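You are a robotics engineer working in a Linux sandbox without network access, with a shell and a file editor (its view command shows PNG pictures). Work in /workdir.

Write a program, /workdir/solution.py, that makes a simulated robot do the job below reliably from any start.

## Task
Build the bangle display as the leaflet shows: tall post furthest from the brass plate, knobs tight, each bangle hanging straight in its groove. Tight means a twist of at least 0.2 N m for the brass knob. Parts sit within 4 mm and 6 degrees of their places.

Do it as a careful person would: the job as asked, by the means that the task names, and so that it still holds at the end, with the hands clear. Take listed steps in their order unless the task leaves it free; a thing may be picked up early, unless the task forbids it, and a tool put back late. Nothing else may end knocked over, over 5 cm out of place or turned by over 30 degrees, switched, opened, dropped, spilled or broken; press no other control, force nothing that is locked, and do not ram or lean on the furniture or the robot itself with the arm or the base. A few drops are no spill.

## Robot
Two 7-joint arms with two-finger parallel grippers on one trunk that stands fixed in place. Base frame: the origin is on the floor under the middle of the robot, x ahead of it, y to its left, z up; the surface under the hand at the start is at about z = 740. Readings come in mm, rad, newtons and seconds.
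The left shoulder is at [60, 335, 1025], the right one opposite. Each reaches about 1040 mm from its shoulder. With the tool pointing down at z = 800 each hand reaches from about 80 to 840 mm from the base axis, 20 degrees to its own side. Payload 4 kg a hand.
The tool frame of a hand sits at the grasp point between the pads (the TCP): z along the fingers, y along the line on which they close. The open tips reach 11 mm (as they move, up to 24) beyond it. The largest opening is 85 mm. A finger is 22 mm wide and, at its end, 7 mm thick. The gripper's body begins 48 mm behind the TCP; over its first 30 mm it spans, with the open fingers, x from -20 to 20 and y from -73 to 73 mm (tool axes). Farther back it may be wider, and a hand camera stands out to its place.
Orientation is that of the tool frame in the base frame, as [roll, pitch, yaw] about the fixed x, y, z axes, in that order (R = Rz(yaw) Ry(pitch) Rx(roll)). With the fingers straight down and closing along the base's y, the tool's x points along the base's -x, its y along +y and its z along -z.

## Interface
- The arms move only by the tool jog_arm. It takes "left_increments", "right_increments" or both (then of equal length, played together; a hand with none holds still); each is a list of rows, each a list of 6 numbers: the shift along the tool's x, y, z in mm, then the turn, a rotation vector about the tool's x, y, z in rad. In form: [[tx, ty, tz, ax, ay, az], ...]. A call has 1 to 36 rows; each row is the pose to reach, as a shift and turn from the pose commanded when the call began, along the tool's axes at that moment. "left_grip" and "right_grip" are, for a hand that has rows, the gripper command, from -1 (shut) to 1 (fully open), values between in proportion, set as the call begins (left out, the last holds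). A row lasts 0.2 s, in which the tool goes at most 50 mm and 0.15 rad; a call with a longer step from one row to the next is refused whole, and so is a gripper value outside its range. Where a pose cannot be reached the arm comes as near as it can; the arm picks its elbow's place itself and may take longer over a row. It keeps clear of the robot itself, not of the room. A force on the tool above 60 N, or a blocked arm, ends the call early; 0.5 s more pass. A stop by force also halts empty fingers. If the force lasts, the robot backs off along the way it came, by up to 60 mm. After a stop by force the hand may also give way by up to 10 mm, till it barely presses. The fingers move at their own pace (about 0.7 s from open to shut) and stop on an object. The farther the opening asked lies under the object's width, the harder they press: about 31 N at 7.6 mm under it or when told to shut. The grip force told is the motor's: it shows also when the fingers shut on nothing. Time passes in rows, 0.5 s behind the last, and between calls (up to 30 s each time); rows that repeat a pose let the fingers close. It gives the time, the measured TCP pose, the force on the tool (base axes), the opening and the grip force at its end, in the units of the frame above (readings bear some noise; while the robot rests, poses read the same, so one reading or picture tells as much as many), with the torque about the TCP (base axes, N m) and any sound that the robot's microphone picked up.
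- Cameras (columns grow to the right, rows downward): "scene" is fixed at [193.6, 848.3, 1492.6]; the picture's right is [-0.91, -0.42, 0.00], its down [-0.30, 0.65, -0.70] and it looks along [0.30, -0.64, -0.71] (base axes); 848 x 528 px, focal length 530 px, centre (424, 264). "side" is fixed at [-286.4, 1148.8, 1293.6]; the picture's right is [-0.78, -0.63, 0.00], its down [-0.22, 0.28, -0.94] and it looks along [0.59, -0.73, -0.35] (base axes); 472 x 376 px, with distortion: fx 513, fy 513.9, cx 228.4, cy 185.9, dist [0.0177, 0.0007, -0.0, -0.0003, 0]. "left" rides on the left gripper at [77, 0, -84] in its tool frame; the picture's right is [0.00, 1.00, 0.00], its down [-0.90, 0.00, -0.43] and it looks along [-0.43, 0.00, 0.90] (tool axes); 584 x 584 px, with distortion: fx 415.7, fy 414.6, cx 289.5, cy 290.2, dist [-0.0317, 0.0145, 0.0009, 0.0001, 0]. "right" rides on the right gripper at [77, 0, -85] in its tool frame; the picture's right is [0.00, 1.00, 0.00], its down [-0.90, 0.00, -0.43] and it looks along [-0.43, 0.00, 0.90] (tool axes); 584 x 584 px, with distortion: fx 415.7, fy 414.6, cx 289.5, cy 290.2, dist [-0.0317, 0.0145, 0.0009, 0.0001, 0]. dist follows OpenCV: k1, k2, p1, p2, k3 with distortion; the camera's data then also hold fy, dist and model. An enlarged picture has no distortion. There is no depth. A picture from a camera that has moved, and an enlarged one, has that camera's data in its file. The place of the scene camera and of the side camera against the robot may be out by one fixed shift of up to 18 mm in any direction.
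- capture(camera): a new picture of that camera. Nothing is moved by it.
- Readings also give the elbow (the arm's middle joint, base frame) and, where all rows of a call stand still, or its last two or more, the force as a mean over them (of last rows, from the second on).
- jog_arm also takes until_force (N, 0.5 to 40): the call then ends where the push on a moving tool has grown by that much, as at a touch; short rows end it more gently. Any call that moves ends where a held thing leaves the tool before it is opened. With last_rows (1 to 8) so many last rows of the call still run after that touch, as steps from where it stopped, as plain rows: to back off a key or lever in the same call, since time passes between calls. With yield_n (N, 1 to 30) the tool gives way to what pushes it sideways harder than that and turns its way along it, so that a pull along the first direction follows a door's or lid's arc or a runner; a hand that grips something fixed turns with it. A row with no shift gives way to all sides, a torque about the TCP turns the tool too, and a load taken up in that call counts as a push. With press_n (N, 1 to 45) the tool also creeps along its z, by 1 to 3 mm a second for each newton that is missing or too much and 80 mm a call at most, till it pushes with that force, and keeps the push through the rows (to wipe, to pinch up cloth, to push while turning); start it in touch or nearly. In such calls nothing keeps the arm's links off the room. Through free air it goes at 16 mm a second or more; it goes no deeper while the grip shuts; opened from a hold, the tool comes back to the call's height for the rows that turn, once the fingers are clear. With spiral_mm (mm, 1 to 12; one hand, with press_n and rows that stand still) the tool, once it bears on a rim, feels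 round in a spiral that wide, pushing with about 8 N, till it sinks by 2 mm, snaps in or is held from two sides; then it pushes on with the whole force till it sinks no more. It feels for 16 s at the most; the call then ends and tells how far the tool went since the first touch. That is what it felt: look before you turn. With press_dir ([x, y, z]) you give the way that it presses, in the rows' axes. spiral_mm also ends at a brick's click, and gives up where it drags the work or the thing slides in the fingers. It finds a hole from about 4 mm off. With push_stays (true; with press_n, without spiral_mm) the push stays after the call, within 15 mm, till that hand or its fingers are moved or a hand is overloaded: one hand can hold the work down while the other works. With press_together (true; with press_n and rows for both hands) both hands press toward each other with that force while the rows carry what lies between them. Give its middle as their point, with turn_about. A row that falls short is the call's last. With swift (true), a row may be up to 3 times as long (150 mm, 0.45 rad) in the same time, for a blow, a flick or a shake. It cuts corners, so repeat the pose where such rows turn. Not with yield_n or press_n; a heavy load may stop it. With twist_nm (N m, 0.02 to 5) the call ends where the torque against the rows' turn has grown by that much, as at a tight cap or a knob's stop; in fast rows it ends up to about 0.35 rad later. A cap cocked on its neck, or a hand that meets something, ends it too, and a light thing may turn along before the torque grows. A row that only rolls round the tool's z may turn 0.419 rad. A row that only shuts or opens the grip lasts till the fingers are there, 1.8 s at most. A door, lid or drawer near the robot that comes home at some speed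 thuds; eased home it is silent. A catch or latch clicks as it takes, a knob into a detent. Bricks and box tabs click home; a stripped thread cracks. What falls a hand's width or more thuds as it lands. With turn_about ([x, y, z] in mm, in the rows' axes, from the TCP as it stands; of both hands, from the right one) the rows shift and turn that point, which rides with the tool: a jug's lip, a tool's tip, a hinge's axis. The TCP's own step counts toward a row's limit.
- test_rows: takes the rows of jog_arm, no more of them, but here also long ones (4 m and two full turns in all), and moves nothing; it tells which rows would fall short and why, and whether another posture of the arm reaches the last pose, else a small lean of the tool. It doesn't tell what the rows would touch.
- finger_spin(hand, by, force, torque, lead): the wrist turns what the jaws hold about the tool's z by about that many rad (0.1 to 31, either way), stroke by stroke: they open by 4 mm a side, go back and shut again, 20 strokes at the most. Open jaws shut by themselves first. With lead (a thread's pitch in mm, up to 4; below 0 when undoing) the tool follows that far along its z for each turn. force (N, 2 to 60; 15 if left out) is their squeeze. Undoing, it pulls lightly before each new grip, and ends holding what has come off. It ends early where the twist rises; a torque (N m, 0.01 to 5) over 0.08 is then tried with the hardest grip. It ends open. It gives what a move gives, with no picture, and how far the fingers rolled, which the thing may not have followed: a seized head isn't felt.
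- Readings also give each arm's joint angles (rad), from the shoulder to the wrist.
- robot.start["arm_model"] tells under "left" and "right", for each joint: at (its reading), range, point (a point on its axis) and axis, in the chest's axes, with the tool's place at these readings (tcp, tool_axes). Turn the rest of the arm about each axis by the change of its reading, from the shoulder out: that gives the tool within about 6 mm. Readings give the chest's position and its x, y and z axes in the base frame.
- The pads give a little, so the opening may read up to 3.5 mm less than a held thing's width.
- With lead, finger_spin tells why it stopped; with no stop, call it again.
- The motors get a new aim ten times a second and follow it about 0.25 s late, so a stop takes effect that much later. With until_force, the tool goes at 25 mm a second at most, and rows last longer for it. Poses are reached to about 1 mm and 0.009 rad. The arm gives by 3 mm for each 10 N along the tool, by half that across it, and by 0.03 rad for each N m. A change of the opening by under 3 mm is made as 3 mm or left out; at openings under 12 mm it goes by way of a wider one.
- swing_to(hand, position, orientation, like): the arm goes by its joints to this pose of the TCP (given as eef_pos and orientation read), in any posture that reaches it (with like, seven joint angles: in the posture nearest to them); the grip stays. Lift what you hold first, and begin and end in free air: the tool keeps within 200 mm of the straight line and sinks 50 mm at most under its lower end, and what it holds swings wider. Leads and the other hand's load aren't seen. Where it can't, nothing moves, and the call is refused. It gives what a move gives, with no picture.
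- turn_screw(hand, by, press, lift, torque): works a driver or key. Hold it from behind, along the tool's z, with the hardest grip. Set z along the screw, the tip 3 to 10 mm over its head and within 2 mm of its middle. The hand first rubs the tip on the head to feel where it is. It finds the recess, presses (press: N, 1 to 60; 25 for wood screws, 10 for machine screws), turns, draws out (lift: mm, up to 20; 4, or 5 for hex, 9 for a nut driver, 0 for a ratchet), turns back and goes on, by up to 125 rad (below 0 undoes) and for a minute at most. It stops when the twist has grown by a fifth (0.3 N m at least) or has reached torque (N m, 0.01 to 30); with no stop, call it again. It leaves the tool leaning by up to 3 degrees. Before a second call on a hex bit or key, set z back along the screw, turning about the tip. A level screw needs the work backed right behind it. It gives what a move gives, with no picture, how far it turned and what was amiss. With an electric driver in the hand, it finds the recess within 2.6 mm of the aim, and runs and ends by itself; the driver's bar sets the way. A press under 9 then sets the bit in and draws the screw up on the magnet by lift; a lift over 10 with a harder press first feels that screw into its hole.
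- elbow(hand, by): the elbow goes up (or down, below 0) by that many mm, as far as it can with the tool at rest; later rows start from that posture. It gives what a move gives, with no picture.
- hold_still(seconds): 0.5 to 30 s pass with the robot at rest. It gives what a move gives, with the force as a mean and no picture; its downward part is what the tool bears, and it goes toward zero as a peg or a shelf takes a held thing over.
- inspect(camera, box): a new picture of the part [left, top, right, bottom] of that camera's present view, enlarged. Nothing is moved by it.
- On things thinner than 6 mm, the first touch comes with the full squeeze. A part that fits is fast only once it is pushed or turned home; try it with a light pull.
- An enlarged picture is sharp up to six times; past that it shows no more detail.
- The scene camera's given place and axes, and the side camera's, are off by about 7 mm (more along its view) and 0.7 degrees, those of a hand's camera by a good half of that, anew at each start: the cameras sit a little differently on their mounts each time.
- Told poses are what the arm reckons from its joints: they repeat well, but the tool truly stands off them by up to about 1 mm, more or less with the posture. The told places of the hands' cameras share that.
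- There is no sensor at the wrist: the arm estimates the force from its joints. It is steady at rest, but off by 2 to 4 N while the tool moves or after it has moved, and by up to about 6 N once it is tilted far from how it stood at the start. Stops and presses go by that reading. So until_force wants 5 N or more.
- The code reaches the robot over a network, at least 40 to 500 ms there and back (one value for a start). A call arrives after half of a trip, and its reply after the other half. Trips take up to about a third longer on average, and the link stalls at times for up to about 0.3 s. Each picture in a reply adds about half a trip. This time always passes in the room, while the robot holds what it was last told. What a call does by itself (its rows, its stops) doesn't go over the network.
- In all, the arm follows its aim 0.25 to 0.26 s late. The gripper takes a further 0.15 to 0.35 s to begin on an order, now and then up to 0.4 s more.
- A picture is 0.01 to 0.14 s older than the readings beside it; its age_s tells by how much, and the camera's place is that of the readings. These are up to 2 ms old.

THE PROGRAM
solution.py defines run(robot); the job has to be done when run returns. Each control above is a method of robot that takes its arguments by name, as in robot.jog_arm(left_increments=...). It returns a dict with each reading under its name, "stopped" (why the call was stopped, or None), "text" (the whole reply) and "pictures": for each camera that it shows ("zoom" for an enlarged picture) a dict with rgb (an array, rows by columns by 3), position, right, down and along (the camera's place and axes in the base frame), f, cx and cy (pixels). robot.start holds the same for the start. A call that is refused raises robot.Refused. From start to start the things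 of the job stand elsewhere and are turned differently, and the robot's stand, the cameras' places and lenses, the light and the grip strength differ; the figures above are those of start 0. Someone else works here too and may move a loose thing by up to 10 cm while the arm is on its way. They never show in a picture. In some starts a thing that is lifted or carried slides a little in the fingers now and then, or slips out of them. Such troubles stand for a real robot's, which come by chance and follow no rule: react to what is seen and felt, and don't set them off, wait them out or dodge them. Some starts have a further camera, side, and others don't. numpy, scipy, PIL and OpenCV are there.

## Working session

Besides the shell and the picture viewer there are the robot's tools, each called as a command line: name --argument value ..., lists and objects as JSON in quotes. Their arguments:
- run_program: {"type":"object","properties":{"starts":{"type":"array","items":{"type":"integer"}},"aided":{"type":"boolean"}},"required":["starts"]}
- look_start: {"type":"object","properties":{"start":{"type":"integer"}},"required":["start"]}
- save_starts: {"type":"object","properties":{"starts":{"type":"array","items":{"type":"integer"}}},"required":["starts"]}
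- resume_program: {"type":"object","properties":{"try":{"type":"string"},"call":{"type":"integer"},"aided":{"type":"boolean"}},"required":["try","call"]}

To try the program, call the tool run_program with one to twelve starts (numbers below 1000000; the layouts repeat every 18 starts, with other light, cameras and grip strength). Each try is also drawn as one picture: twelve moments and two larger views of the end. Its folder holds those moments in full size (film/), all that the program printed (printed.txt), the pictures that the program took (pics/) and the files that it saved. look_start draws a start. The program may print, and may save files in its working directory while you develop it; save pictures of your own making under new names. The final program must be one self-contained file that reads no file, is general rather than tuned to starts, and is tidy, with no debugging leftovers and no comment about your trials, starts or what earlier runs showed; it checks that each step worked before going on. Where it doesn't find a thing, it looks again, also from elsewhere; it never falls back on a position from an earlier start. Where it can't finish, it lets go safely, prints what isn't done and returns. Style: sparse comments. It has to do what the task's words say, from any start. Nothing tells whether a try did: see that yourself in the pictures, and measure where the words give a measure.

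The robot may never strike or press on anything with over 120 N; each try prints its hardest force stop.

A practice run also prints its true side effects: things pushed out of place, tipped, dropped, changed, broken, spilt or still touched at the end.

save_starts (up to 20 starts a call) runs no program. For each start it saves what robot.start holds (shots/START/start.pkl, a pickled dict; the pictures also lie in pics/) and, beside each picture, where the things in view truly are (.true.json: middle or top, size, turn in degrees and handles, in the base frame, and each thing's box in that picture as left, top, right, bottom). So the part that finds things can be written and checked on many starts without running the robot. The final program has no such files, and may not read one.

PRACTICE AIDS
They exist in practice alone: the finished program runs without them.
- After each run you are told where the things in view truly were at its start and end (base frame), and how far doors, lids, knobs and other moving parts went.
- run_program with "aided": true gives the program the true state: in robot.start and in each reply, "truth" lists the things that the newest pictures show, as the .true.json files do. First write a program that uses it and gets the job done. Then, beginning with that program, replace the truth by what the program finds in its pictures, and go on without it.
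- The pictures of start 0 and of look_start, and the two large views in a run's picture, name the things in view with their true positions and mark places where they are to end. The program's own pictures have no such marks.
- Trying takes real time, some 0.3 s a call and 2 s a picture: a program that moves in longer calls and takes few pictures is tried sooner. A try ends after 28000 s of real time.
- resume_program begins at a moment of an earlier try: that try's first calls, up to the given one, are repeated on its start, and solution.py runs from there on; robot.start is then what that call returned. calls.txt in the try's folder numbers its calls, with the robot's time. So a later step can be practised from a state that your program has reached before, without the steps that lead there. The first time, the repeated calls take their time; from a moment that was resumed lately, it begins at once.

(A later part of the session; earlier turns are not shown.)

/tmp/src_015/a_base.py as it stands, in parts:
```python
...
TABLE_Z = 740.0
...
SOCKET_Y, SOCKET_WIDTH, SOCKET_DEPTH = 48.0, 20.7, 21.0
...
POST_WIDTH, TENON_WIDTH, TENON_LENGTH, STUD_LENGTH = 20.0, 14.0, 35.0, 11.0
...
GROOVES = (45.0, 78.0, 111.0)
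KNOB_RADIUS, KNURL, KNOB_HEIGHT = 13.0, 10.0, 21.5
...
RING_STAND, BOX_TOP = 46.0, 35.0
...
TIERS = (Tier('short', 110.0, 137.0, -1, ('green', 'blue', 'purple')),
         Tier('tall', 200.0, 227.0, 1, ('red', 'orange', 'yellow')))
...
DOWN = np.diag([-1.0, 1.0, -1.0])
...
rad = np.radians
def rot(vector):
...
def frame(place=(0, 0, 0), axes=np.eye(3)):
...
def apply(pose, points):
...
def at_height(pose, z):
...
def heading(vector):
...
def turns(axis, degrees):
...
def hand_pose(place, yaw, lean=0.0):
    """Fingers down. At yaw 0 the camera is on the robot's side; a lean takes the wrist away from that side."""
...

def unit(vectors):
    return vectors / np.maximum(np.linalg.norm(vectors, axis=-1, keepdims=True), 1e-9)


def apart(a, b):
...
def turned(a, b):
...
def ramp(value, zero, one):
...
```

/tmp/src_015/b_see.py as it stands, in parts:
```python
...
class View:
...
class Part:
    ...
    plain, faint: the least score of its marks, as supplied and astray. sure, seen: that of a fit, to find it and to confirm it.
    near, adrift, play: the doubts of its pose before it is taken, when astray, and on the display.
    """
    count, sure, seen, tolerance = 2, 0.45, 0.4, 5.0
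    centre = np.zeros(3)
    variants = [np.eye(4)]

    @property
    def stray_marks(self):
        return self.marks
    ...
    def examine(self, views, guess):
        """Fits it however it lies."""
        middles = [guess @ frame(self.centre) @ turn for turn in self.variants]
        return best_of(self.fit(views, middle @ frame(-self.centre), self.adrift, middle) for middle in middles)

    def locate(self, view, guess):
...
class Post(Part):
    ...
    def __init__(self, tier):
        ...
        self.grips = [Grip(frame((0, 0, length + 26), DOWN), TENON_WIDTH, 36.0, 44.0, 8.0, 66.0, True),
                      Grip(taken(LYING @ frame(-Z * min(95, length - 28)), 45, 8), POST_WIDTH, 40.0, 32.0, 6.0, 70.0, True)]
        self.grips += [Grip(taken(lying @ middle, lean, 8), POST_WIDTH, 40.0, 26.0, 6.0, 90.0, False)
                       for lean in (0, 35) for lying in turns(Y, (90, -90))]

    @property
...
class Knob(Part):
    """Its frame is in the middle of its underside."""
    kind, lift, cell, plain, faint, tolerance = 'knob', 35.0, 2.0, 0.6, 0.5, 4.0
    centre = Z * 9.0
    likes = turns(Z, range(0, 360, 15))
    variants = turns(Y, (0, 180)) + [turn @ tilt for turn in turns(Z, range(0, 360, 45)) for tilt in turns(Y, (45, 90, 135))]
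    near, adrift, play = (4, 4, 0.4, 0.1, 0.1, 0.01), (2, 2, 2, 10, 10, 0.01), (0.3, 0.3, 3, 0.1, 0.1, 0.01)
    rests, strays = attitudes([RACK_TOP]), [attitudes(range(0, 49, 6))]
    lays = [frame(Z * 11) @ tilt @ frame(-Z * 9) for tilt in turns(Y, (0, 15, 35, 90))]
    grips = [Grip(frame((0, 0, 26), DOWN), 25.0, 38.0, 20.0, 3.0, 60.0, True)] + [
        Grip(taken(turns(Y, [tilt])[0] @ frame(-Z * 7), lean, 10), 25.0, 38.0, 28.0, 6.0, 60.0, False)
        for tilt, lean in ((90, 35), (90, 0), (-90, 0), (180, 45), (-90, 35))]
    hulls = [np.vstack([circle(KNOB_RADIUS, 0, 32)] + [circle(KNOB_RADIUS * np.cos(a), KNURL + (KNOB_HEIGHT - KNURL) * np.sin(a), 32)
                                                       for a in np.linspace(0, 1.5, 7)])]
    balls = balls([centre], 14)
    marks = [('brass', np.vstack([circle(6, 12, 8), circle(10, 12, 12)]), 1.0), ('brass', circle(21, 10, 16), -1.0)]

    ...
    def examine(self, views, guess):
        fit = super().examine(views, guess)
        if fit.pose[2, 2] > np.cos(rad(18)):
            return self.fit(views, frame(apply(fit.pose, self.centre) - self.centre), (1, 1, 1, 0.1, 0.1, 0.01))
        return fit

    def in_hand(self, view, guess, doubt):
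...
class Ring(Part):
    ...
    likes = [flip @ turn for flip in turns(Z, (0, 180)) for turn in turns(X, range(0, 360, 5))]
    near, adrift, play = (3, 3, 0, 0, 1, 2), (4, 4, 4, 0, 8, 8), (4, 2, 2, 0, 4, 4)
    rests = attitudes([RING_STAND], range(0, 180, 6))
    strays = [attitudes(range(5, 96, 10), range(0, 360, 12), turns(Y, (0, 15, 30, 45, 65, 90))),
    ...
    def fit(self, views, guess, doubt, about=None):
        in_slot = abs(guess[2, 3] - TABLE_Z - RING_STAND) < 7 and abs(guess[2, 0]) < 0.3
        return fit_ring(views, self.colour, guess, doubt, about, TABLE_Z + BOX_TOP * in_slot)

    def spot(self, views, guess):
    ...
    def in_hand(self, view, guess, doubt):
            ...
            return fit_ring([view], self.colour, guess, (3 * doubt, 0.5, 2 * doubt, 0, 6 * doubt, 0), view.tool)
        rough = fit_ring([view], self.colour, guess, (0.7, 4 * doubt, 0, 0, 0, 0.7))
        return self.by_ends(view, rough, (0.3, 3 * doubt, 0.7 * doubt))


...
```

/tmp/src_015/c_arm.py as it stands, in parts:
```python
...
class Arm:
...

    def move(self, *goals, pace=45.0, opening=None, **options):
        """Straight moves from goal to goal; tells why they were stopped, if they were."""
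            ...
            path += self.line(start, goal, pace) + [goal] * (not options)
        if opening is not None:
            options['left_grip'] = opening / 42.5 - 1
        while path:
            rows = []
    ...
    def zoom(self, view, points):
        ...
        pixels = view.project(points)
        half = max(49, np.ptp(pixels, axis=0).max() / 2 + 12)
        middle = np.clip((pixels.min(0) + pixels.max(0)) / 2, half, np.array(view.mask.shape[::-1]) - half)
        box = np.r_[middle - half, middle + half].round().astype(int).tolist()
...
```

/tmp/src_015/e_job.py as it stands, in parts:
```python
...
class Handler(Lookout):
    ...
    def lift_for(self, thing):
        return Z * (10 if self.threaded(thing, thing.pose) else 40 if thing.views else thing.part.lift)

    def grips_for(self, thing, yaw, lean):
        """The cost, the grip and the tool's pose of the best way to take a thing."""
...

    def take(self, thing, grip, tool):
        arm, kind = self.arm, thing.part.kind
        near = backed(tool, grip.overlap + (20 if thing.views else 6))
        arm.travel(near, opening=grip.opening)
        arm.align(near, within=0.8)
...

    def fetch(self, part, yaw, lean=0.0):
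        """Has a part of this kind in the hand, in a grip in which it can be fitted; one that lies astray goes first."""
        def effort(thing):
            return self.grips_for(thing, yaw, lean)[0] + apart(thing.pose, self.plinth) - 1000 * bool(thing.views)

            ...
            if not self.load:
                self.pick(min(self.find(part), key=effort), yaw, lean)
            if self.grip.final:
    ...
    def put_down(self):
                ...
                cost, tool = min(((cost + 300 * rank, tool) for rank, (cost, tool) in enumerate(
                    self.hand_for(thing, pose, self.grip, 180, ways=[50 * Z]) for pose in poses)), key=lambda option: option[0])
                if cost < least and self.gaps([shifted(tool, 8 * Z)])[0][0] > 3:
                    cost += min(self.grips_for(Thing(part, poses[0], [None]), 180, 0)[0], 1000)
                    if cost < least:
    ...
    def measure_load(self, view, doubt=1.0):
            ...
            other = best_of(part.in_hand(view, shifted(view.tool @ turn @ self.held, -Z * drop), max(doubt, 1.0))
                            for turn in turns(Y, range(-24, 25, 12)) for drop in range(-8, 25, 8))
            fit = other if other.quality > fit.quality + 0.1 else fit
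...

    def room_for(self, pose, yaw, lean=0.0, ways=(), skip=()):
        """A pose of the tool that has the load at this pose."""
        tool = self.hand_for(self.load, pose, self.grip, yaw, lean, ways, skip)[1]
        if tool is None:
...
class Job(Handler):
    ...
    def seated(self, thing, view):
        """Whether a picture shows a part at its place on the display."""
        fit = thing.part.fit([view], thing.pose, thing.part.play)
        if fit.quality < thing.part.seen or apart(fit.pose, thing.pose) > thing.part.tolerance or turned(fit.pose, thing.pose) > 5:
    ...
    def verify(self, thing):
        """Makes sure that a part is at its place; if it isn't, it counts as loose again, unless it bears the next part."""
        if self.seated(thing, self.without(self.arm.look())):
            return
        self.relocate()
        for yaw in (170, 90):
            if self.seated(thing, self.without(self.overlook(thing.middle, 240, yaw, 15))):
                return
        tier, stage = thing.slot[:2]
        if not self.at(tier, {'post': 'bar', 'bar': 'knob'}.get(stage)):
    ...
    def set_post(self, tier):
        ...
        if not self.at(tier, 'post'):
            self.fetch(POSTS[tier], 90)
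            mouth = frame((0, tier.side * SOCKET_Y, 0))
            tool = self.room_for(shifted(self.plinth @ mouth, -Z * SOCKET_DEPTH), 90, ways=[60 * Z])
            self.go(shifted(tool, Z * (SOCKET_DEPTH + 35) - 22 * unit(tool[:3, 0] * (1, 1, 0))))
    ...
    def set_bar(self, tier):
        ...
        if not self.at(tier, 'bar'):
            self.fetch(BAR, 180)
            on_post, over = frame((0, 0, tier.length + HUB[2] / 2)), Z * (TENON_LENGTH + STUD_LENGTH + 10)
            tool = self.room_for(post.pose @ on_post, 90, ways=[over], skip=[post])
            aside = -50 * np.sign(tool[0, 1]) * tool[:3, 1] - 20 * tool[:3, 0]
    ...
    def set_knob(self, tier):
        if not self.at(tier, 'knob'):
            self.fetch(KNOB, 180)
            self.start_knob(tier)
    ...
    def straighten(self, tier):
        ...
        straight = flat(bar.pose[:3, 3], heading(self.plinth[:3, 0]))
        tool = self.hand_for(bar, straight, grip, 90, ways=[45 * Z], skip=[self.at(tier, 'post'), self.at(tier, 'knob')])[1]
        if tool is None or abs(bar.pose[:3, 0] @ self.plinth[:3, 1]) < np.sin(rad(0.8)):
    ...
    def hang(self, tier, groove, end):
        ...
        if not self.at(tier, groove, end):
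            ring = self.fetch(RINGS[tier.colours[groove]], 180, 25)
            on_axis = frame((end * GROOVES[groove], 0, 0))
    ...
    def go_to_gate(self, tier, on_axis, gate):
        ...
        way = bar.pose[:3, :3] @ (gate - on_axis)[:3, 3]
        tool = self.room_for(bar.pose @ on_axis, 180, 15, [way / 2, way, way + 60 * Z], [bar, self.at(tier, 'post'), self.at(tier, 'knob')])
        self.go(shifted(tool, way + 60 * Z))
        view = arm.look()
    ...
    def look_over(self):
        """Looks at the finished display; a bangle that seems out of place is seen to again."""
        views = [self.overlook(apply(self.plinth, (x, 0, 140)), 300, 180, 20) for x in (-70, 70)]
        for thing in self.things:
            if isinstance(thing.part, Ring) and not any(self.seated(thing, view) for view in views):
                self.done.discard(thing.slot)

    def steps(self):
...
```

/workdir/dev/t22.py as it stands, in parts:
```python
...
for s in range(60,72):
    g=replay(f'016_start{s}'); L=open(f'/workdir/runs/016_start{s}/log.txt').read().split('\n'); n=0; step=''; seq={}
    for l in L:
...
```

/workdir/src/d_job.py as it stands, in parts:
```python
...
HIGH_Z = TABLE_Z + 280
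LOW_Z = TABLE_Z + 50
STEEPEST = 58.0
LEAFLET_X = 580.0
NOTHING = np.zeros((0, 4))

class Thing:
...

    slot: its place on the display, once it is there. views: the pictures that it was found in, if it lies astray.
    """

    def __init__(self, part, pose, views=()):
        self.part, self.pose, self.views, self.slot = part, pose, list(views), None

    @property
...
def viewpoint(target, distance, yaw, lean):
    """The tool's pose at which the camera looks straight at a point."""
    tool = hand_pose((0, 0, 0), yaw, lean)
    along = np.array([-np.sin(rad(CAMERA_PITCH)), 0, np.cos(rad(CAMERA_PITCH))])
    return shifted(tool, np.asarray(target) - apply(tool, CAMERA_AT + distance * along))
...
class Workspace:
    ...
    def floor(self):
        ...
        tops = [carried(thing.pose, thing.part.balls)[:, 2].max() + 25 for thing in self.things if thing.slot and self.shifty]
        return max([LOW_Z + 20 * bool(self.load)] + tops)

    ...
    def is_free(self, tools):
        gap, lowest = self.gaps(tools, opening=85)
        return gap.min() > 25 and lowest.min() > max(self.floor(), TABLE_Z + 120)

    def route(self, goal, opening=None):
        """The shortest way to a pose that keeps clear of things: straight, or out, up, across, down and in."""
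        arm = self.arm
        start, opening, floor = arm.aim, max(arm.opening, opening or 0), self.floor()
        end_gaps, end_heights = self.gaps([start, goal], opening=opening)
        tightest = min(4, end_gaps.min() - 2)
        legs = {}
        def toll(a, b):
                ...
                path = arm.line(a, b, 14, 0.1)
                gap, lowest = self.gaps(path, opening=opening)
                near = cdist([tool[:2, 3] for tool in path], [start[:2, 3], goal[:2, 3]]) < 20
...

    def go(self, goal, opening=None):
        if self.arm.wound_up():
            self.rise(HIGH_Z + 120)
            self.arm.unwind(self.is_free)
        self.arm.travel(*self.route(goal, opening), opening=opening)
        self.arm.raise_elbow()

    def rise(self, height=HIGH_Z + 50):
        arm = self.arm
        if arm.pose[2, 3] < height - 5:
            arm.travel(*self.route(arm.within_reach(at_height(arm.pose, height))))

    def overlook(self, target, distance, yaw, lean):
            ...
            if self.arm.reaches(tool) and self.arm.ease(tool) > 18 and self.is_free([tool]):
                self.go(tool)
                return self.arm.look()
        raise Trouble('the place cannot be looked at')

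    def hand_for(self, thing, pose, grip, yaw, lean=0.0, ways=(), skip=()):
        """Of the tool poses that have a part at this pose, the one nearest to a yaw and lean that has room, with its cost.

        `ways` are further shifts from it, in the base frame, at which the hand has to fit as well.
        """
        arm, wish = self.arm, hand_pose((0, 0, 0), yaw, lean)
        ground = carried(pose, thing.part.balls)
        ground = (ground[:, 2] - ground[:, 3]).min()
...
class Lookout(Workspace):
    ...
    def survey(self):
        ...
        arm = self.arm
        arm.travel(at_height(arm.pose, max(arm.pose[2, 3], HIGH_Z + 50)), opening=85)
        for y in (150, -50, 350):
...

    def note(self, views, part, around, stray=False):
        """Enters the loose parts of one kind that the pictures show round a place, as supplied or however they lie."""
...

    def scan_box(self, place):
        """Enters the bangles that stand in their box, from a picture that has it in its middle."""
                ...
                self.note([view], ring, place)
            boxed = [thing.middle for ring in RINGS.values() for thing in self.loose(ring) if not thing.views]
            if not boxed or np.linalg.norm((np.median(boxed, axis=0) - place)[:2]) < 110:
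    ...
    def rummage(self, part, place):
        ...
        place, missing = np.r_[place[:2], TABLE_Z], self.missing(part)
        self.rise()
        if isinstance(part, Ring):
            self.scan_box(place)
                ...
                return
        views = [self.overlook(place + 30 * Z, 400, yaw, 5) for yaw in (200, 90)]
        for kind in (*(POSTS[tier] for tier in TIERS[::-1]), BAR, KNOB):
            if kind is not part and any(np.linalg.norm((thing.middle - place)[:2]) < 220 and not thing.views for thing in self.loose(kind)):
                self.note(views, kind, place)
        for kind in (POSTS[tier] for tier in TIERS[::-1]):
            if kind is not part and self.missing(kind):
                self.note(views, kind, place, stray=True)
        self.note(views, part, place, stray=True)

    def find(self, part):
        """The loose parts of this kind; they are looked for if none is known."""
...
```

View /tmp/m1.png

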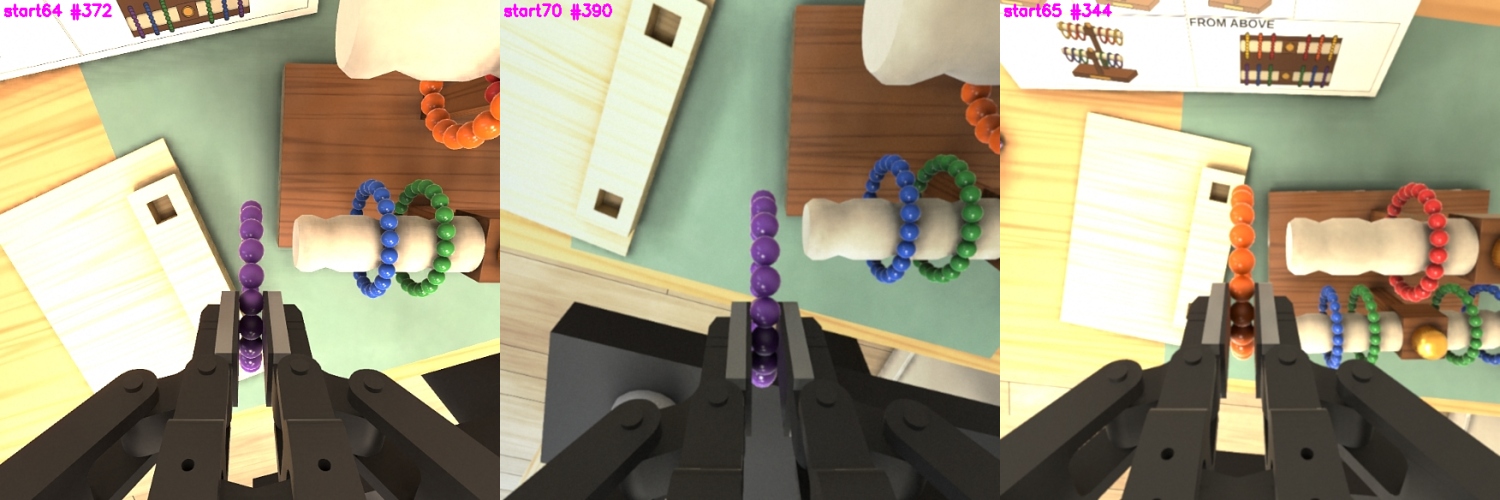

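```bash
cd /workdir/dev; python3 lg.py 016_start64 361 371 -t | cut -c1-150; echo; python3 lg.py 016_start70 380 389 -t | cut -c1-150; grep -n "KNURL\|KNOB_HEIGHT\|KNOB_RADIUS" ../src/*.py | cut -c1-140; cat ed.py; cat e_drop3.py
```

```text
#361 814.6 j7 -> [539. -114.6 1061.9] yaw 200 lean 15 off [0.1 -0.1 -0.4] F [-1. 1.3 2.] o 20.0
#363 819.4 j17 -> [520. -141.2 1061.9] yaw 90 lean 15 off [-0.1 0.1 -0.4] F [0.8 1.9 -0.9] o 20.0
 search purple 0.72@421,-193 0.53@442,-193 0.52@466,-199 0.42@400,-217 0.41@445,-172
 search purple 0.46@463,-196 0.41@487,-199 0.40@508,-190 0.37@436,-190 0.34@412,-193
 NOTE purple bangle stray [520.1 -121.3] 0.80 0.75 0.73 0.66 0.62 0.58 | (437.0 -193.9 789.7) yaw -91.5 tilt 1.4*
 AIM purple bangle (437.0 -193.9 789.7) yaw -91.5 tilt 1.4 grip 0 tool [414.6 -192.6 837.7] [4.2 -0.1 -9.1]
#365 825.9 j16 grip=-0.53 -> [393.8 -192.3 883.1] yaw 179 lean 25 off [0.2 -0.1 0.] F [-0.3 0.1 2.6] o 20.0
 fit_ring purple q 0.79 (436.1 -193.5 789.2) yaw -90.3 tilt 2.3 d [-0.4 -0.8 -0.5] [-0. -0.9 1.2]
 AIM purple bangle (436.1 -193.5 789.2) yaw -90.3 tilt 2.3 grip 0 tool [413.8 -192.1 837.2] [4.2 0.1 -9.1]
#367 827.6 j2 grip=-0.53 -> [400.3 -192.4 867.1] yaw 181 lean 25 off [0.4 -0.1 -0.1] F [-2.7 -0.9 0.6] o 20.0
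#368 829.9 j7 until_=7 -> [414.1 -191.5 837.2] yaw 181 lean 25 off [0.3 0.6 -0.] F [-1.6 0. 0.4] o 20.0
#369 831.6 j1 grip=-1.0 -> [413.9 -191.8 837.7] yaw 181 lean 25 off [0.1 0.3 0.5] F [-1.7 0.6 1.2] o 9.9
#370 833.0 j3 -> [413.4 -192.1 877.8] yaw 181 lean 25 off [-0.4 -0. 0.6] F [-0.8 -0.8 -0.8] o 9.9
#371 839.6 j27 -> [544.5 347. 990.4] yaw 162 lean 10 off [-0.4 0.2 0.3] F [0.2 0.3 0.7] o 9.9

#380 798.6 j3 -> [473.2 26.5 969.5] yaw 197 lean 10 off [0.2 0.2 0.6] F [0.6 0.1 -1.] o 20.0
 TRUTH blue chunky bangle (481.0, 64.0, 861.0) -73.0 11
 TRUTH purple chunky bangle (491.0, 33.0, 862.0) -73.0 13
 TRUTH orange chunky bangle (573.0, 94.0, 952.0) -74.0 7
 fit_ring purple q 0.83 (490.4 32.3 861.4) yaw -72.4 tilt 0.5 d [0.1 -0.2 -0.7] [-0. -0.5 0.3]
===== the purple bangle at the left
#382 801.3 j8 grip=-0.53 -> [363.6 -196.2 879.4] yaw 178 lean 25 off [-0.9 0.1 0.1] F [2.7 -1.2 -1.1] o 20.0
 fit_ring purple q 0.90 (408.6 -197.5 786.0) yaw 87.5 tilt 1.1 d [0.4 -0.6 0.] [0. 0.2 -0.9]
 Ring q 0.96 (408.7 -197.6 786.1) yaw 87.5 tilt 1.1 d [-0.2 -0.1 0.1] [-0. -0. -0.]
#384 802.8 j2 grip=-0.53 -> [377.3 -195.4 851.3] yaw 178 lean 25 off [-1. 0.4 -0.] F [1.6 -0.4 -0.9] o 20.0
#385 803.9 j2 -> [378.6 -195.2 851.4] yaw 178 lean 25 off [-0.7 0.9 0.] F [2.3 -0.6 -0.5] o 20.0
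#386 805.4 j4 until_=7 -> [385.9 -195.2 833.7] yaw 178 lean 25 off [-0.4 0.8 -0.4] F [2.9 0.4 0.3] o 20.0
#387 806.7 j1 grip=-1.0 -> [385.8 -195.3 834.1] yaw 178 lean 25 off [-0.5 0.7 -0.] F [2.9 0.3 0.5] o 10.0
#388 808.8 j7 -> [385.4 -195.3 924.8] yaw 178 lean 25 off [-0.9 0.7 0.7] F [1.3 -0.8 -1.6] o 10.0
#389 813.0 j17 -> [410.6 289.3 991.6] yaw 197 lean 0 off [0.5 0.4 0.3] F [-0.7 -0.1 -1.7] o 9.6
../src/a_base.py:22:KNOB_RADIUS, KNURL, KNOB_HEIGHT = 13.0, 10.0, 21.5
../src/b_see.py:383:    hulls = [np.vstack([circle(KNOB_RADIUS, 0, 32)] + [circle(KNOB_RADIUS * np.cos(a), KNURL + (KNOB_HEIGHT - KNURL) * n
class Ed:
    def __init__(s,p): s.p='/workdir/'+p; s.s=open(s.p).read()
    def __call__(s,a,b):
        assert s.s.count(a)>=1,a
        s.s=s.s.replace(a,b); open(s.p,'w').write(s.s); return s


# induced drops inside the real job
_take, _plan = Job.take, {}
def _taken(self, thing, grip, tool):
    _take(self, thing, grip, tool)
    arm, part = self.arm, thing.part
    if not _plan:
        rng = _plan['rng'] = np.random.default_rng(int(self.plinth[0, 3] * 1000))
        _plan.update({POSTS[TIERS[rng.integers(2)]]: 1, BAR: rng.integers(1, 3), KNOB: rng.integers(1, 3), RINGS[('green', 'red')[rng.integers(2)]]: rng.integers(1, 3)})
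    rng = _plan['rng']
    if thing.views: return
    _plan[part] = _plan.get(part, 0) - 1
    if _plan[part]: return
    to = unit((self.plinth[:3, 3] - arm.aim[:3, 3]) * (1, 1, 0)); sign = rng.choice((-1, 1))
    for _ in range(20):
        if part is BAR: goal = shifted(arm.aim, to * rng.uniform(0, 40) + Z * rng.uniform(0, 50)) @ frame(axes=rot(X * rad(rng.choice((-1, 1)) * rng.choice((55, 55, 30)))))
        elif part is KNOB: goal = shifted(arm.aim, to * rng.uniform(15, 70) + Z * rng.uniform(0, 40)) @ frame(axes=rot(Y * rad(rng.choice((-1, 1)) * rng.uniform(40, 70))))
        elif isinstance(part, Post): goal = shifted(arm.aim, to * rng.uniform(0, 80) + Z * rng.uniform(0, 40)) @ frame(axes=rot(Y * rad(rng.uniform(-15, 15))))
        else: goal = shifted(arm.aim, to * rng.uniform(20, 150) + Z * rng.uniform(0, 60))
        if arm.reaches(goal) and self.gaps([goal])[0][0] > 8 and self.gaps([goal])[1][0] > 785: break
    else: goal = arm.aim
    arm.travel(goal); arm.holding = None
    arm.grip(85); _say('DROPPED', part.kind, goal[:3, 3])
    raise Trouble('induced drop')
Job.take = _taken
_steps = Job.steps
Job.steps = lambda self: list(_steps(self))[:13]
```

```bash
cd /workdir/dev; cat > t23.py <<'EOF'
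from h import *
import re
data=[]
for s in range(60,72):
    g=replay(f'016_start{s}'); n=0; step=''; T=[]
    for l in open(f'/workdir/runs/016_start{s}/log.txt'):
        if l.startswith('#'): n=int(l[1:].split()[0]); T=[]
        if l.startswith('====='): step=l
        m=re.search(r'TRUTH (\w+) chunky bangle \((\S+), (\S+), (\S+)\)',l)
        if m: T.append((m[1],np.array([float(m[i]) for i in (2,3,4)])))
        if 'HELD' in l and 'bangle' in step and n in g.D:
            c=step.split()[2]; v=g(n); p=(v.tool@v.d['held'])[:3,3]; t=[x for k,x in T if k==c and np.linalg.norm(x-p)<20]
            if t: data.append((s,n,c,v,t[0]))
print(len(data))
def run(f,name):
    E=[]
    for s,n,c,v,t in data:
        fit,q=f(RINGS[c],v,v.tool@v.d['held']); E.append((s,n,fit.quality,q,*((fit.pose[:3,3]-t)@v.tool[:3,:3])))
    E=np.array(E); e=E[:,4:].copy()
    for s in set(E[:,0]): e[E[:,0]==s]-=np.median(e[E[:,0]==s],axis=0)
    print(name,'q',np.percentile(E[:,2],(0,5,50)),'ends',np.percentile(E[:,3],(0,5,50)),'bias',E[:,4:].mean(0),'sd',e.std(0),'max',abs(e).max(0), [(int(a),int(b)) for a,b in E[np.linalg.norm(e,axis=1)>3,:2]])
for zd in (0.7,1.5,3,5):
    def f(r,v,guess):
        rough=fit_ring([v],r.colour,guess,(0.7,4,0,0,0,0.7)); ends=fit_edges([v],r,rough.pose,(0.3,3,zd,.01,.01,.01))
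        return Fit(ends.pose if ends.quality>.5 else rough.pose,rough.quality),ends.quality
    run(f,f'z{zd}')
EOF
python3 t23.py
```

```text
132
z0.7 q [0.49 0.64 0.78] ends [0.41 0.56 0.9 ] bias [-0.15  0.03  0.68] sd [0.65 0.77 1.14] max [3.55 2.5  6.29] [(61, 258), (61, 293), (64, 306), (69, 311), (70, 390)]
z1.5 q [0.49 0.64 0.78] ends [0.45 0.6  0.91] bias [-0.22  0.04  0.74] sd [0.55 0.77 0.89] max [2.55 2.48 5.  ] [(61, 258), (62, 245), (64, 306), (69, 311)]
z3 q [0.49 0.64 0.78] ends [0.44 0.56 0.91] bias [-0.24  0.04  0.74] sd [0.52 0.77 0.8 ] max [2.62 2.39 4.73] [(61, 258), (62, 245)]
z5 q [0.49 0.64 0.78] ends [0.42 0.55 0.92] bias [-0.23  0.04  0.71] sd [0.56 0.77 0.72] max [2.64 2.38 2.51] [(62, 245), (65, 228)]
```

```bash
cd /workdir/dev; rm -rf /tmp/src_016; cp -r ../src /tmp/src_016; cat > /tmp/e1.py <<'EOF'
import sys; sys.path.insert(0,'/workdir/dev')
from ed import Ed
Ed('src/a_base.py')("KNOB_RADIUS, KNURL, KNOB_HEIGHT = 13.0, 10.0, 21.5\n",
 "KNOB_PROFILE = ((11.3, 0.0), (13.1, 1.8), (13.1, 12.6), (11.0, 16.7), (6.5, 19.0), (0.5, 19.8))\n")
b=Ed('src/b_see.py')
b('''    near, adrift, play: the doubts of its pose before it is taken, when astray, and on the display.
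    """
    count, sure, seen, tolerance = 2, 0.45, 0.4, 5.0
    centre = np.zeros(3)
    variants = [np.eye(4)]
''','''    near, adrift, play: the doubts of its pose before it is taken, when astray, and on the display.
    slides, swings: how it may have moved in the fingers.
    """
    count, sure, seen, tolerance = 2, 0.45, 0.4, 5.0
    centre = np.zeros(3)
    variants = [np.eye(4)]
    slides, swings = range(-8, 25, 8), range(-24, 25, 12)
''')
b('''        """Fits it however it lies."""
        middles = [guess @ frame(self.centre) @ turn for turn in self.variants]
        return best_of(self.fit(views, middle @ frame(-self.centre), self.adrift, middle) for middle in middles)
''','''        """Fits it however it lies; the less of it is in sight, the less the fit counts."""
        middles = [guess @ frame(self.centre) @ turn for turn in self.variants]
        fit = best_of(self.fit(views, middle @ frame(-self.centre), self.adrift, middle) for middle in middles)
        shown = np.mean([view.sees(view.project(apply(fit.pose, self.balls[:, :3]))) for view in views])
        return Fit(fit.pose, fit.quality * ramp(shown, 0.1, 0.5))
''')
b('''                      Grip(taken(LYING @ frame(-Z * min(95, length - 28)), 45, 8), POST_WIDTH, 40.0, 32.0, 6.0, 70.0, True)]
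        self.grips += [Grip(taken(lying @ middle, lean, 8), POST_WIDTH, 40.0, 26.0, 6.0, 90.0, False)
                       for lean in (0, 35) for lying in turns(Y, (90, -90))]
''','''                      Grip(taken(LYING @ frame(-Z * min(95, length - 28)), 45, 8), POST_WIDTH, 33.0, 32.0, 6.0, 70.0, True)]
        places = sorted(np.arange(20, length - 10, 25), key=lambda z: abs(z - self.centre[2]))
        self.grips += [Grip(taken(lying @ frame(-Z * z), lean, 8), POST_WIDTH, 33.0, 26.0, 6.0, 70.0, False)
                       for z in places for lean in (0, 20, -20, 40) for lying in turns(Y, (90, -90))]
''')
b('''    kind, lift, cell, plain, faint, tolerance = 'knob', 35.0, 2.0, 0.6, 0.5, 4.0
    centre = Z * 9.0
    likes = turns(Z, range(0, 360, 15))
    variants = turns(Y, (0, 180)) + [turn @ tilt for turn in turns(Z, range(0, 360, 45)) for tilt in turns(Y, (45, 90, 135))]
    near, adrift, play = (4, 4, 0.4, 0.1, 0.1, 0.01), (2, 2, 2, 10, 10, 0.01), (0.3, 0.3, 3, 0.1, 0.1, 0.01)
''','''    kind, lift, cell, plain, faint, tolerance = 'knob', 35.0, 2.0, 0.6, 0.5, 4.0
    centre = Z * 9.0
    likes = turns(Z, range(0, 360, 15))
    variants = turns(Y, (0, 180)) + [turn @ LYING for turn in turns(Z, range(0, 360, 20))]
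    near, adrift, play = (4, 4, 0.4, 0.1, 0.1, 0.01), (2, 2, 3, 6, 6, 0.01), (0.3, 0.3, 3, 0.1, 0.1, 0.01)
    slides, swings = (-4, 4, 8), (0,)
''')
b('''    grips = [Grip(frame((0, 0, 26), DOWN), 25.0, 38.0, 20.0, 3.0, 60.0, True)] + [
        Grip(taken(turns(Y, [tilt])[0] @ frame(-Z * 7), lean, 10), 25.0, 38.0, 28.0, 6.0, 60.0, False)
        for tilt, lean in ((90, 35), (90, 0), (-90, 0), (180, 45), (-90, 35))]
    hulls = [np.vstack([circle(KNOB_RADIUS, 0, 32)] + [circle(KNOB_RADIUS * np.cos(a), KNURL + (KNOB_HEIGHT - KNURL) * np.sin(a), 32)
                                                       for a in np.linspace(0, 1.5, 7)])]
''','''    grips = [Grip(frame((0, 0, 26), DOWN), 25.0, 38.0, 20.0, 3.0, 60.0, True)]
    grips += [Grip(taken(frame(axes=rot(Y * rad(tilt))) @ frame(-Z * 7), lean, 10), 25.0, 36.0, 28.0, 6.0, 60.0, False)
              for tilt, lean in ((90, 35), (90, 0), (-90, 0), (180, 45), (-90, 35), (180, 0))]
    grips += [Grip(taken(turn @ LYING @ frame(-Z * 10), lean, 10), 22.5, 36.0, 28.0, 6.0, 60.0, False)
              for lean in (0, 35) for turn in turns(Z, (45, 90, 135, -45, -90, -135))]
    hulls = [np.vstack([circle(radius, z, 32) for radius, z in KNOB_PROFILE])]
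''')
b('''        fit = super().examine(views, guess)
        if fit.pose[2, 2] > np.cos(rad(18)):
            return self.fit(views, frame(apply(fit.pose, self.centre) - self.centre), (1, 1, 1, 0.1, 0.1, 0.01))
        return fit
''','''        fit = super().examine(views, self.stood(guess))
        if fit.pose[2, 2] > np.cos(rad(15)):
            return Fit(self.fit(views, self.stood(fit.pose), (1, 1, 1, 0.1, 0.1, 0.01)).pose, fit.quality)
        return fit

    def stood(self, pose):
        return frame(apply(pose, self.centre) - self.centre)
''')
b('''    near, adrift, play = (3, 3, 0, 0, 1, 2), (4, 4, 4, 0, 8, 8), (4, 2, 2, 0, 4, 4)
''','''    near, adrift, play = (3, 3, 0, 0, 1, 2), (4, 4, 4, 0, 8, 8), (4, 2, 1, 0, 2, 4)
    slides = swings = ()
''')
b('''        in_slot = abs(guess[2, 3] - TABLE_Z - RING_STAND) < 7 and abs(guess[2, 0]) < 0.3
        return fit_ring(views, self.colour, guess, doubt, about, TABLE_Z + BOX_TOP * in_slot)
''','''        """Of a bangle on edge only the upper part counts, since the box or a bar hides the rest."""
        floor = guess[2, 3] - RING_STAND + BOX_TOP if abs(guess[2, 0]) < 0.3 else TABLE_Z
        return fit_ring(views, self.colour, guess, doubt, about, floor)
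''')
b('''        rough = fit_ring([view], self.colour, guess, (0.7, 4 * doubt, 0, 0, 0, 0.7))
        return self.by_ends(view, rough, (0.3, 3 * doubt, 0.7 * doubt))
''','''        return self.by_ends(view, fit_ring([view], self.colour, guess, (0.7, 4, 0, 0, 0, 0.7)), (0.3, 3, 5))
''')

d=Ed('src/d_job.py')
d("LOW_Z = TABLE_Z + 50","LOW_Z = TABLE_Z + 95")
d('''    slot: its place on the display, once it is there. views: the pictures that it was found in, if it lies astray.
    """

    def __init__(self, part, pose, views=()):
        self.part, self.pose, self.views, self.slot = part, pose, list(views), None
''','''    slot: its place on the display, once it is there. stray: whether it lies otherwise than it was supplied.
    """

    def __init__(self, part, pose, stray=False):
        self.part, self.pose, self.stray, self.slot = part, pose, stray, None
''')
d("max([LOW_Z + 20 * bool(self.load)] + tops)","max([LOW_Z] + tops)")
d('''    def route(self, goal, opening=None):''','''    def route(self, goal):''')
d('''        start, opening, floor = arm.aim, max(arm.opening, opening or 0), self.floor()
        end_gaps, end_heights = self.gaps([start, goal], opening=opening)
''','''        start, floor = arm.aim, self.floor()
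        end_gaps, end_heights = self.gaps([start, goal])
''')
d("gap, lowest = self.gaps(path, opening=opening)","gap, lowest = self.gaps(path)")
d('''    def go(self, goal, opening=None):
        if self.arm.wound_up():
            self.rise(HIGH_Z + 120)
            self.arm.unwind(self.is_free)
        self.arm.travel(*self.route(goal, opening), opening=opening)
        self.arm.raise_elbow()
''','''    def go(self, goal, opening=None):
        arm = self.arm
        if arm.wound_up():
            self.rise(HIGH_Z + 120)
            arm.unwind(self.is_free)
        if opening and opening < arm.opening - 3:
            arm.grip(opening)
        arm.travel(*self.route(goal))
        arm.raise_elbow()
        if opening and opening > arm.opening + 3:
            arm.grip(opening)
''')
d('''                self.go(tool)
                return self.arm.look()''','''                self.go(tool, None if self.load else WIDE)
                return self.arm.look()''')
d("gap, lowest = self.gaps(tools, opening=85)","gap, lowest = self.gaps(tools, opening=WIDE)")
d("arm.travel(at_height(arm.pose, max(arm.pose[2, 3], HIGH_Z + 50)), opening=85)","arm.travel(at_height(arm.pose, max(arm.pose[2, 3], HIGH_Z + 50)))")
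d("STEEPEST = 58.0\n","STEEPEST = 58.0\nWIDE = 85.0\n")
d('''    def hand_for(self, thing, pose, grip, yaw, lean=0.0, ways=(), skip=()):
        """Of the tool poses that have a part at this pose, the one nearest to a yaw and lean that has room, with its cost.
''','''    def hand_for(self, thing, pose, grip, wish, ways=(), skip=()):
        """Of the tool poses that have a part at this pose, the one that has room and is turned least from `wish`, with its cost.
''')
d("        arm, wish = self.arm, hand_pose((0, 0, 0), yaw, lean)\n        ground","        arm = self.arm\n        ground")
s=d.s; i=s.index("    def note(self"); j=s.index("    def scan_box")
d(s[i:j],'''    def note(self, views, part, around, add=True):
        """Enters the parts of one kind that the pictures show round a place as they are supplied."""
        seen = [self.without_display(view) for view in views]
        if isinstance(part, Post):
            others = [thing for post in POSTS.values() if post is not part for thing in self.loose(post)]
            seen = [self.without(view, others).without(self.plinth, Plinth.hulls) for view in seen]
        guesses = search(seen, part.marks, part.rests, around, 260, part.cell)
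        fits = sorted((part.spot(seen, guess.pose) for guess in guesses if guess.quality > part.plain), key=lambda fit: -fit.quality)
        known, kept = self.loose(part), []
        found = [Thing(part, fit.pose) for fit in fits if fit.quality > part.sure]
        for thing in [thing for thing in known if thing.stray] + found + known:
            if len(kept) < len(known) + add * self.missing(part) and all(np.linalg.norm(thing.middle - k.middle) > 22 for k in kept):
                kept.append(thing)
        self.things = [thing for thing in self.things if thing not in known] + kept

    def without_known(self, view):
        return self.without(view, [thing for thing in self.things if thing is not self.load])

    def hunt(self, views, part, around):
        """Enters a missing part however it lies; the likeliest places in the pictures are looked at closely."""
        seen = [self.without_known(view) for view in views]
        guesses = [guess for poses in part.strays for guess in search(seen, part.stray_marks, poses, around, 220, part.cell)]
        fits = sorted((part.examine(seen, guess.pose) for guess in guesses if guess.quality > part.faint), key=lambda fit: -fit.quality)
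        tried = []
        for fit in fits:
            middle = apply(fit.pose, part.centre)
            if self.missing(part) and len(tried) < 3 and fit.quality > part.seen and all(np.linalg.norm(middle - t) > 22 for t in tried):
                tried.append(middle)
                fit = self.study(part, fit.pose)
                if fit.quality > part.sure:
                    self.things.append(Thing(part, fit.pose, stray=True))

    def study(self, part, guess):
        """Fits a part to enlarged pictures from three sides."""
        middle, views = apply(guess, part.centre), []
        size = np.linalg.norm(np.vstack(part.hulls) - part.centre, axis=1).max()
        for roll in (60, 180, 300):
            view = self.overlook(middle, 230 + size, heading(middle - self.arm.shoulder) + roll, 5)
            views.append(self.without_known(self.arm.zoom(view, middle + circle(60 + size, 0))))
        return part.examine(views, guess)

''')
d("for thing in self.loose(ring) if not thing.views]","for thing in self.loose(ring) if not thing.stray]")
s=d.s; i=s.index("        views = [self.overlook(place + 30 * Z, 400"); j=s.index("    def find(self")
d(s[i:j],'''        views = [self.overlook(place + 30 * Z, 400, yaw, 5) for yaw in (200, 90)]
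        posts = [POSTS[tier] for tier in TIERS[::-1]]
        for kind in posts + [BAR, KNOB]:
            if any(np.linalg.norm((thing.middle - place)[:2]) < 220 and not thing.stray for thing in self.loose(kind)):
                self.note(views, kind, place, add=False)
        for kind in posts + [part] * (part not in posts):
            if self.missing(kind):
                self.hunt(views, kind, place)

''')

e=Ed('src/e_job.py')
e("40 if thing.views else thing.part.lift","40 if thing.stray else thing.part.lift")
s=e.s; i=s.index("    def grips_for"); j=s.index("    def take(self")
e(s[i:j],'''    def grips_for(self, thing, wish, final=False):
        """The cost, the grip and the tool's pose of the best way to take a thing."""
        options = []
        for rank, grip in enumerate(thing.part.grips if thing.stray else thing.part.grips[:1]):
            if grip.final or not final:
                cost, tool = self.hand_for(thing, thing.pose, grip, wish, [self.lift_for(thing)])
                options.append((cost + 150 * bool(rank) + 150 * (not grip.final) + 4 * rank, grip, tool))
        return min(options, key=lambda option: option[0])

    def aim_at(self, thing, wish):
        """Takes the open hand to where it can look at a thing and then take it."""
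        _, grip, tool = self.grips_for(thing, wish)
        if tool is None:
            self.lose(thing)
            raise Trouble(f'the hand has no room at the {thing.part.kind}')
        return grip, levelled(tool)

    def pick(self, thing, wish):
        arm, part = self.arm, thing.part
        grip, tool = self.aim_at(thing, wish)
        for _ in range(3):
            self.go(arm.within_reach(backed(tool, grip.standoff)), grip.opening)
            if thing.stray:
                return self.take(thing, grip, tool)
            fit = part.locate(arm.look(), thing.pose)
            if fit.quality < part.seen:
                break
            moved, thing.pose, before = apart(fit.pose, thing.pose), fit.pose, tool
            grip, tool = self.aim_at(thing, before)
            if moved < 7 and turned(tool, before) < 25:
                return self.take(thing, grip, tool)
        self.lose(thing)
        raise Trouble(f'the {part.kind} is not where it was')

''')
e('''        """Takes the open hand to where it can look at a thing and then take it."""
''','')
e("(20 if thing.views else 6))\n        arm.travel(near, opening=grip.opening)","(20 if thing.stray else 6))\n        arm.travel(near)")
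e('''    def fetch(self, part, yaw, lean=0.0):''','''    def fetch(self, part, wish):''')
e("return self.grips_for(thing, yaw, lean)[0] + apart(thing.pose, self.plinth) - 1000 * bool(thing.views)","return self.grips_for(thing, wish)[0] + apart(thing.pose, self.plinth) - 1000 * thing.stray")
e("self.pick(min(self.find(part), key=effort), yaw, lean)","self.pick(min(self.find(part), key=effort), wish)")
e("self.hand_for(thing, pose, self.grip, 180, ways=[50 * Z])","self.hand_for(thing, pose, self.grip, facing(180), [50 * Z])")
e("min(self.grips_for(Thing(part, poses[0], [None]), 180, 0)[0], 1000)","min(self.grips_for(Thing(part, poses[0], stray=True), facing(180), final=True)[0], 1000)")
e("for turn in turns(Y, range(-24, 25, 12)) for drop in range(-8, 25, 8))","for turn in turns(Y, part.swings) for drop in part.slides)")
e('''    def room_for(self, pose, yaw, lean=0.0, ways=(), skip=()):''','''    def room_for(self, pose, wish, ways, skip=()):''')
e("self.hand_for(self.load, pose, self.grip, yaw, lean, ways, skip)[1]","self.hand_for(self.load, pose, self.grip, wish, ways, skip)[1]")
e("self.fetch(POSTS[tier], 90)","self.fetch(POSTS[tier], facing(90))")
e("-Z * SOCKET_DEPTH), 90, ways=[60 * Z])","-Z * SOCKET_DEPTH), facing(90), [60 * Z])")
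e("self.fetch(BAR, 180)","self.fetch(BAR, facing(180))")
e("self.room_for(post.pose @ on_post, 90, ways=[over], skip=[post])","self.room_for(post.pose @ on_post, facing(90), [over], [post])")
e("self.fetch(KNOB, 180)","self.fetch(KNOB, facing(180))")
e("self.hand_for(bar, straight, grip, 90, ways=[45 * Z], skip=[self.at(tier, 'post'), self.at(tier, 'knob')])[1]","self.hand_for(bar, straight, grip, facing(90), [45 * Z], [self.at(tier, 'post'), self.at(tier, 'knob')])[1]")
e("self.fetch(RINGS[tier.colours[groove]], 180, 25)","self.fetch(RINGS[tier.colours[groove]], facing(180, 25))")
e('''        tool = self.room_for(bar.pose @ on_axis, 180, 15, [way / 2, way, way + 60 * Z], [bar, self.at(tier, 'post'), self.at(tier, 'knob')])
''','''        stand = [self.at(tier, stage) for stage in ('post', 'bar', 'knob')]
        tool = self.room_for(bar.pose @ on_axis, facing(180, 15), [way / 2, way, way + 60 * Z], stand)
''')
e('''        if self.seated(thing, self.without(self.arm.look())):
            return
        self.relocate()
        for yaw in (170, 90):
            if self.seated(thing, self.without(self.overlook(thing.middle, 240, yaw, 15))):
                return
''','''        ahead, lean = heading(self.plinth[:3, 1]), 25 if isinstance(thing.part, Ring) else 10
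        if self.seated(thing, self.arm.look()) or self.seated(thing, self.overlook(thing.middle, 220, ahead + 180, lean)):
            return
        self.relocate()
        if self.seated(thing, self.overlook(thing.middle, 220, ahead + 100, lean)):
            return
''')
e("fit = thing.part.fit([view], thing.pose, thing.part.play)","fit = thing.part.fit([self.without(view)], thing.pose, thing.part.play)")
e('''        views = [self.overlook(apply(self.plinth, (x, 0, 140)), 300, 180, 20) for x in (-70, 70)]
        for thing in self.things:
            if isinstance(thing.part, Ring) and not any(self.seated(thing, view) for view in views):
                self.done.discard(thing.slot)
''','''        for end in ENDS:
            view = self.overlook(apply(self.plinth, (end * GROOVES[1], 0, 150)), 320, heading(self.plinth[:3, 1]) + 180, 25)
            for thing in self.things:
                if isinstance(thing.part, Ring) and thing.slot[-1] == end and not self.seated(thing, view):
                    self.done.discard(thing.slot)
''')
e("            self.rise()\n        except","            self.rise(HIGH_Z + 120)\n        except")
a=Ed('src/a_base.py')
a('''def unit(vectors):''','''def facing(yaw, lean=0.0):
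    return hand_pose((0, 0, 0), yaw, lean)


def unit(vectors):''')
d("    tool = hand_pose((0, 0, 0), yaw, lean)\n    along","    tool = facing(yaw, lean)\n    along")
c=Ed('src/c_arm.py')
c("def move(self, *goals, pace=45.0, opening=None, **options):","def move(self, *goals, pace=45.0, **options):")
c('''        if opening is not None:
            options['left_grip'] = opening / 42.5 - 1
''','')
c("        half = max(49, np.ptp(pixels, axis=0).max() / 2 + 12)\n        middle = np.clip((pixels.min(0) + pixels.max(0)) / 2, half, np.array(view.mask.shape[::-1]) - half)",
  "        size = np.array(view.mask.shape[::-1])\n        half = np.clip(np.ptp(pixels, axis=0).max() / 2 + 12, size.min() / 12, size.min() / 2)\n        middle = np.clip((pixels.min(0) + pixels.max(0)) / 2, half, size - half)")
EOF
python3 /tmp/e1.py; grep -n "\.views\|opening=" ../src/*.py | cut -c1-170; cat mock.py
```

```text
../src/d_job.py:66:    def gaps(self, tools, skip=(), opening=None, load=None):
../src/d_job.py:80:        gap, lowest = self.gaps(tools, opening=WIDE)
../src/d_job.py:127:    def go(self, goal, opening=None):
import glob, sys, pickle, json, time, numpy as np
for _f in sorted(glob.glob('/workdir/src/*.py')): exec(compile(open(_f).read(), _f, 'exec'))
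np.set_printoptions(precision=1, suppress=True, linewidth=190)
def truth(s):
    T={}
    for f in glob.glob(f'/workdir/shots/{s}/pics/*.true.json'):
        for t in json.load(open(f))['things']: T[(t['name'],tuple(t['centre']))]=t
    return lambda n:[t for t in T.values() if n in t['name']]
class R:
    class Refused(Exception): pass
    def __init__(s,n):
        s.start=pickle.load(open(f'../shots/{n}/start.pkl','rb')); s.T=frame(s.start['left_eef_pos'],Rotation.from_euler('xyz',s.start['left_orientation']).as_matrix()); s.o=85; s.t=0; s.path=[]
    def rep(s,**k): return dict(dict(left_eef_pos=s.T[:3,3].tolist(),left_orientation=Rotation.from_matrix(s.T[:3,:3]).as_euler('xyz').tolist(),left_opening=s.o,left_elbow=[0,0,2000],**{'left_joint angles':[0]*7},stopped=None,clock=s.t,left_contact_force=[0,0,0]),**k)
    def jog_arm(s,left_increments,left_grip=None,**k):
        last=np.zeros(6); assert len(left_increments)<=36
        for r in np.array(left_increments):
            roll=abs(r[:2]).max()<1e-6 and abs(r[3:5]).max()<1e-6
            assert np.linalg.norm(r[:3]-last[:3])<50.01 and np.linalg.norm(rotvec(rot(last[3:]).T@rot(r[3:])))<(.419 if roll else .1501),(r,last)
            s.t+=max(.2,np.linalg.norm(r[:3]-last[:3])/25*('until_force' in k)); last=r; s.path.append(s.T@frame(r[:3],rot(r[3:])))
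        s.T=s.path[-1]; s.t+=.9
        if left_grip is not None:
            s.o=42.5*(left_grip+1)
            if s.o<1: s.o=min(((apart(t.pose,s.T@g.held)+min(turned(t.pose@l,s.T@g.held) for l in t.part.likes),g.width) for t in J.things for g in t.part.grips))[1]
        if 'until_force' in k and J.load and J.load.part.kind=='knob' and last[2]>14: s.k=getattr(s,'k',0)+1; s.T=shifted(s.T,(10 if s.k%2 else 6)*Z); return s.rep(stopped='force')
        return s.rep()
    def swing_to(s,**k): return s.rep()
    def finger_spin(s,**k): s.t+=40; s.o=38; return s.rep(stopped='torque')
class V:
    def __init__(s,t): s.tool=t; s.pose=t@frame(CAMERA_AT,rot(-Y*rad(CAMERA_PITCH))); s.eye=s.pose[:3,3]
    def without(s,*a): return s
    def remount(s,m): pass
def _look(self):
    if '-v' in sys.argv: print('    look',self.pose[:3,3],np.array(self.split(self.pose)[1]%360).round(),np.degrees(self.split(self.pose)[2]),'ease',round(self.ease(self.pose)),J.load and J.load.part.kind)
    return V(self.pose)
Arm.look=_look; Arm.zoom=lambda s,v,p:v
def fit_edges(v,p,g,*a,**k): return Fit(g,1.)
fit_ring=fit_edges
def calibrate(v,p): return np.zeros(6),Fit(p,1.)
def plate_shows(v,p): return float(p[0,1]>0)
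def search(views,marks,poses,around,reach,cell=3,count=4):
    z=poses[0][2,3]
    if marks is Plinth.marks: n='plinth'
    elif marks is Bar.marks: n='bar'
    elif marks is Knob.marks: n='knob'
    elif marks[0][0]=='wood': n='tall' if marks[0][1][:,2].max()>200 else 'short'
    else: n=marks[0][0]
    L=G(n)
    if n=='knob' and len(L)<2: L=[dict(centre=np.array(G('tall')[0]['centre'])*a+np.array(G('short')[0]['centre'])*(1-a),yaw=0) for a in (.35,.65)]
    if len(L)<2 and n not in('plinth','tall','short'):
        A=np.array([t['centre'][:2] for t in G('bangle')]); 
        if not hasattr(G,'spare'):
            c=A.mean(0); u=np.linalg.svd(A-c)[2]; 
            y=rad(G('bangle')[0]['yaw']); e=np.array([np.cos(y),np.sin(y)]); 
            if abs(e[1])<.7: e=np.array([-e[1],e[0]])
            f=np.array([-e[1],e[0]]); a=(A-c)@e; b=(A-c)@f
            C=np.array([c+e*(a.min()+32*i)+f*bb for i in range(6) for bb in (b.min(),b.max())])
            G.spare=[p for p in C if np.linalg.norm(A-p,axis=1).min()>15]; G.got={}
        if n not in G.got: G.got[n]=[dict(centre=G.spare.pop(),yaw=G('bangle')[0]['yaw']) for _ in range(2-len(L)) if G.spare]
        L=L+G.got[n]
    return [Fit(flat((*t['centre'][:2],z),t['yaw']),3.) for t in L]
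_r=Job.route
def _route(self,goal,*a):
    try: return _r(self,goal,*a)
    except Trouble:
        print('   from',self.arm.aim[:3,3],np.array(self.arm.split(self.arm.aim)[:2]),'to',goal[:3,3],np.array(self.arm.split(goal)[:2]),self.arm.reaches(goal),self.gaps([self.arm.aim,goal]).ravel()); raise
Job.route=_route; TRIES=1
if __name__!='__main__': sys.argv.append('999')
for n in [] if '999' in sys.argv else [int(a) for a in sys.argv[1:] if a.isdigit()] or range(18):
    G=truth(n); r=R(n); J=Job(r); t=time.time(); print(n,end=' '); J.build()
    P=np.array([p[:3,3] for p in r.path]); print(f'   robot {r.t:.0f}s cpu {time.time()-t:.0f}s',P.min(0),P.max(0))
```

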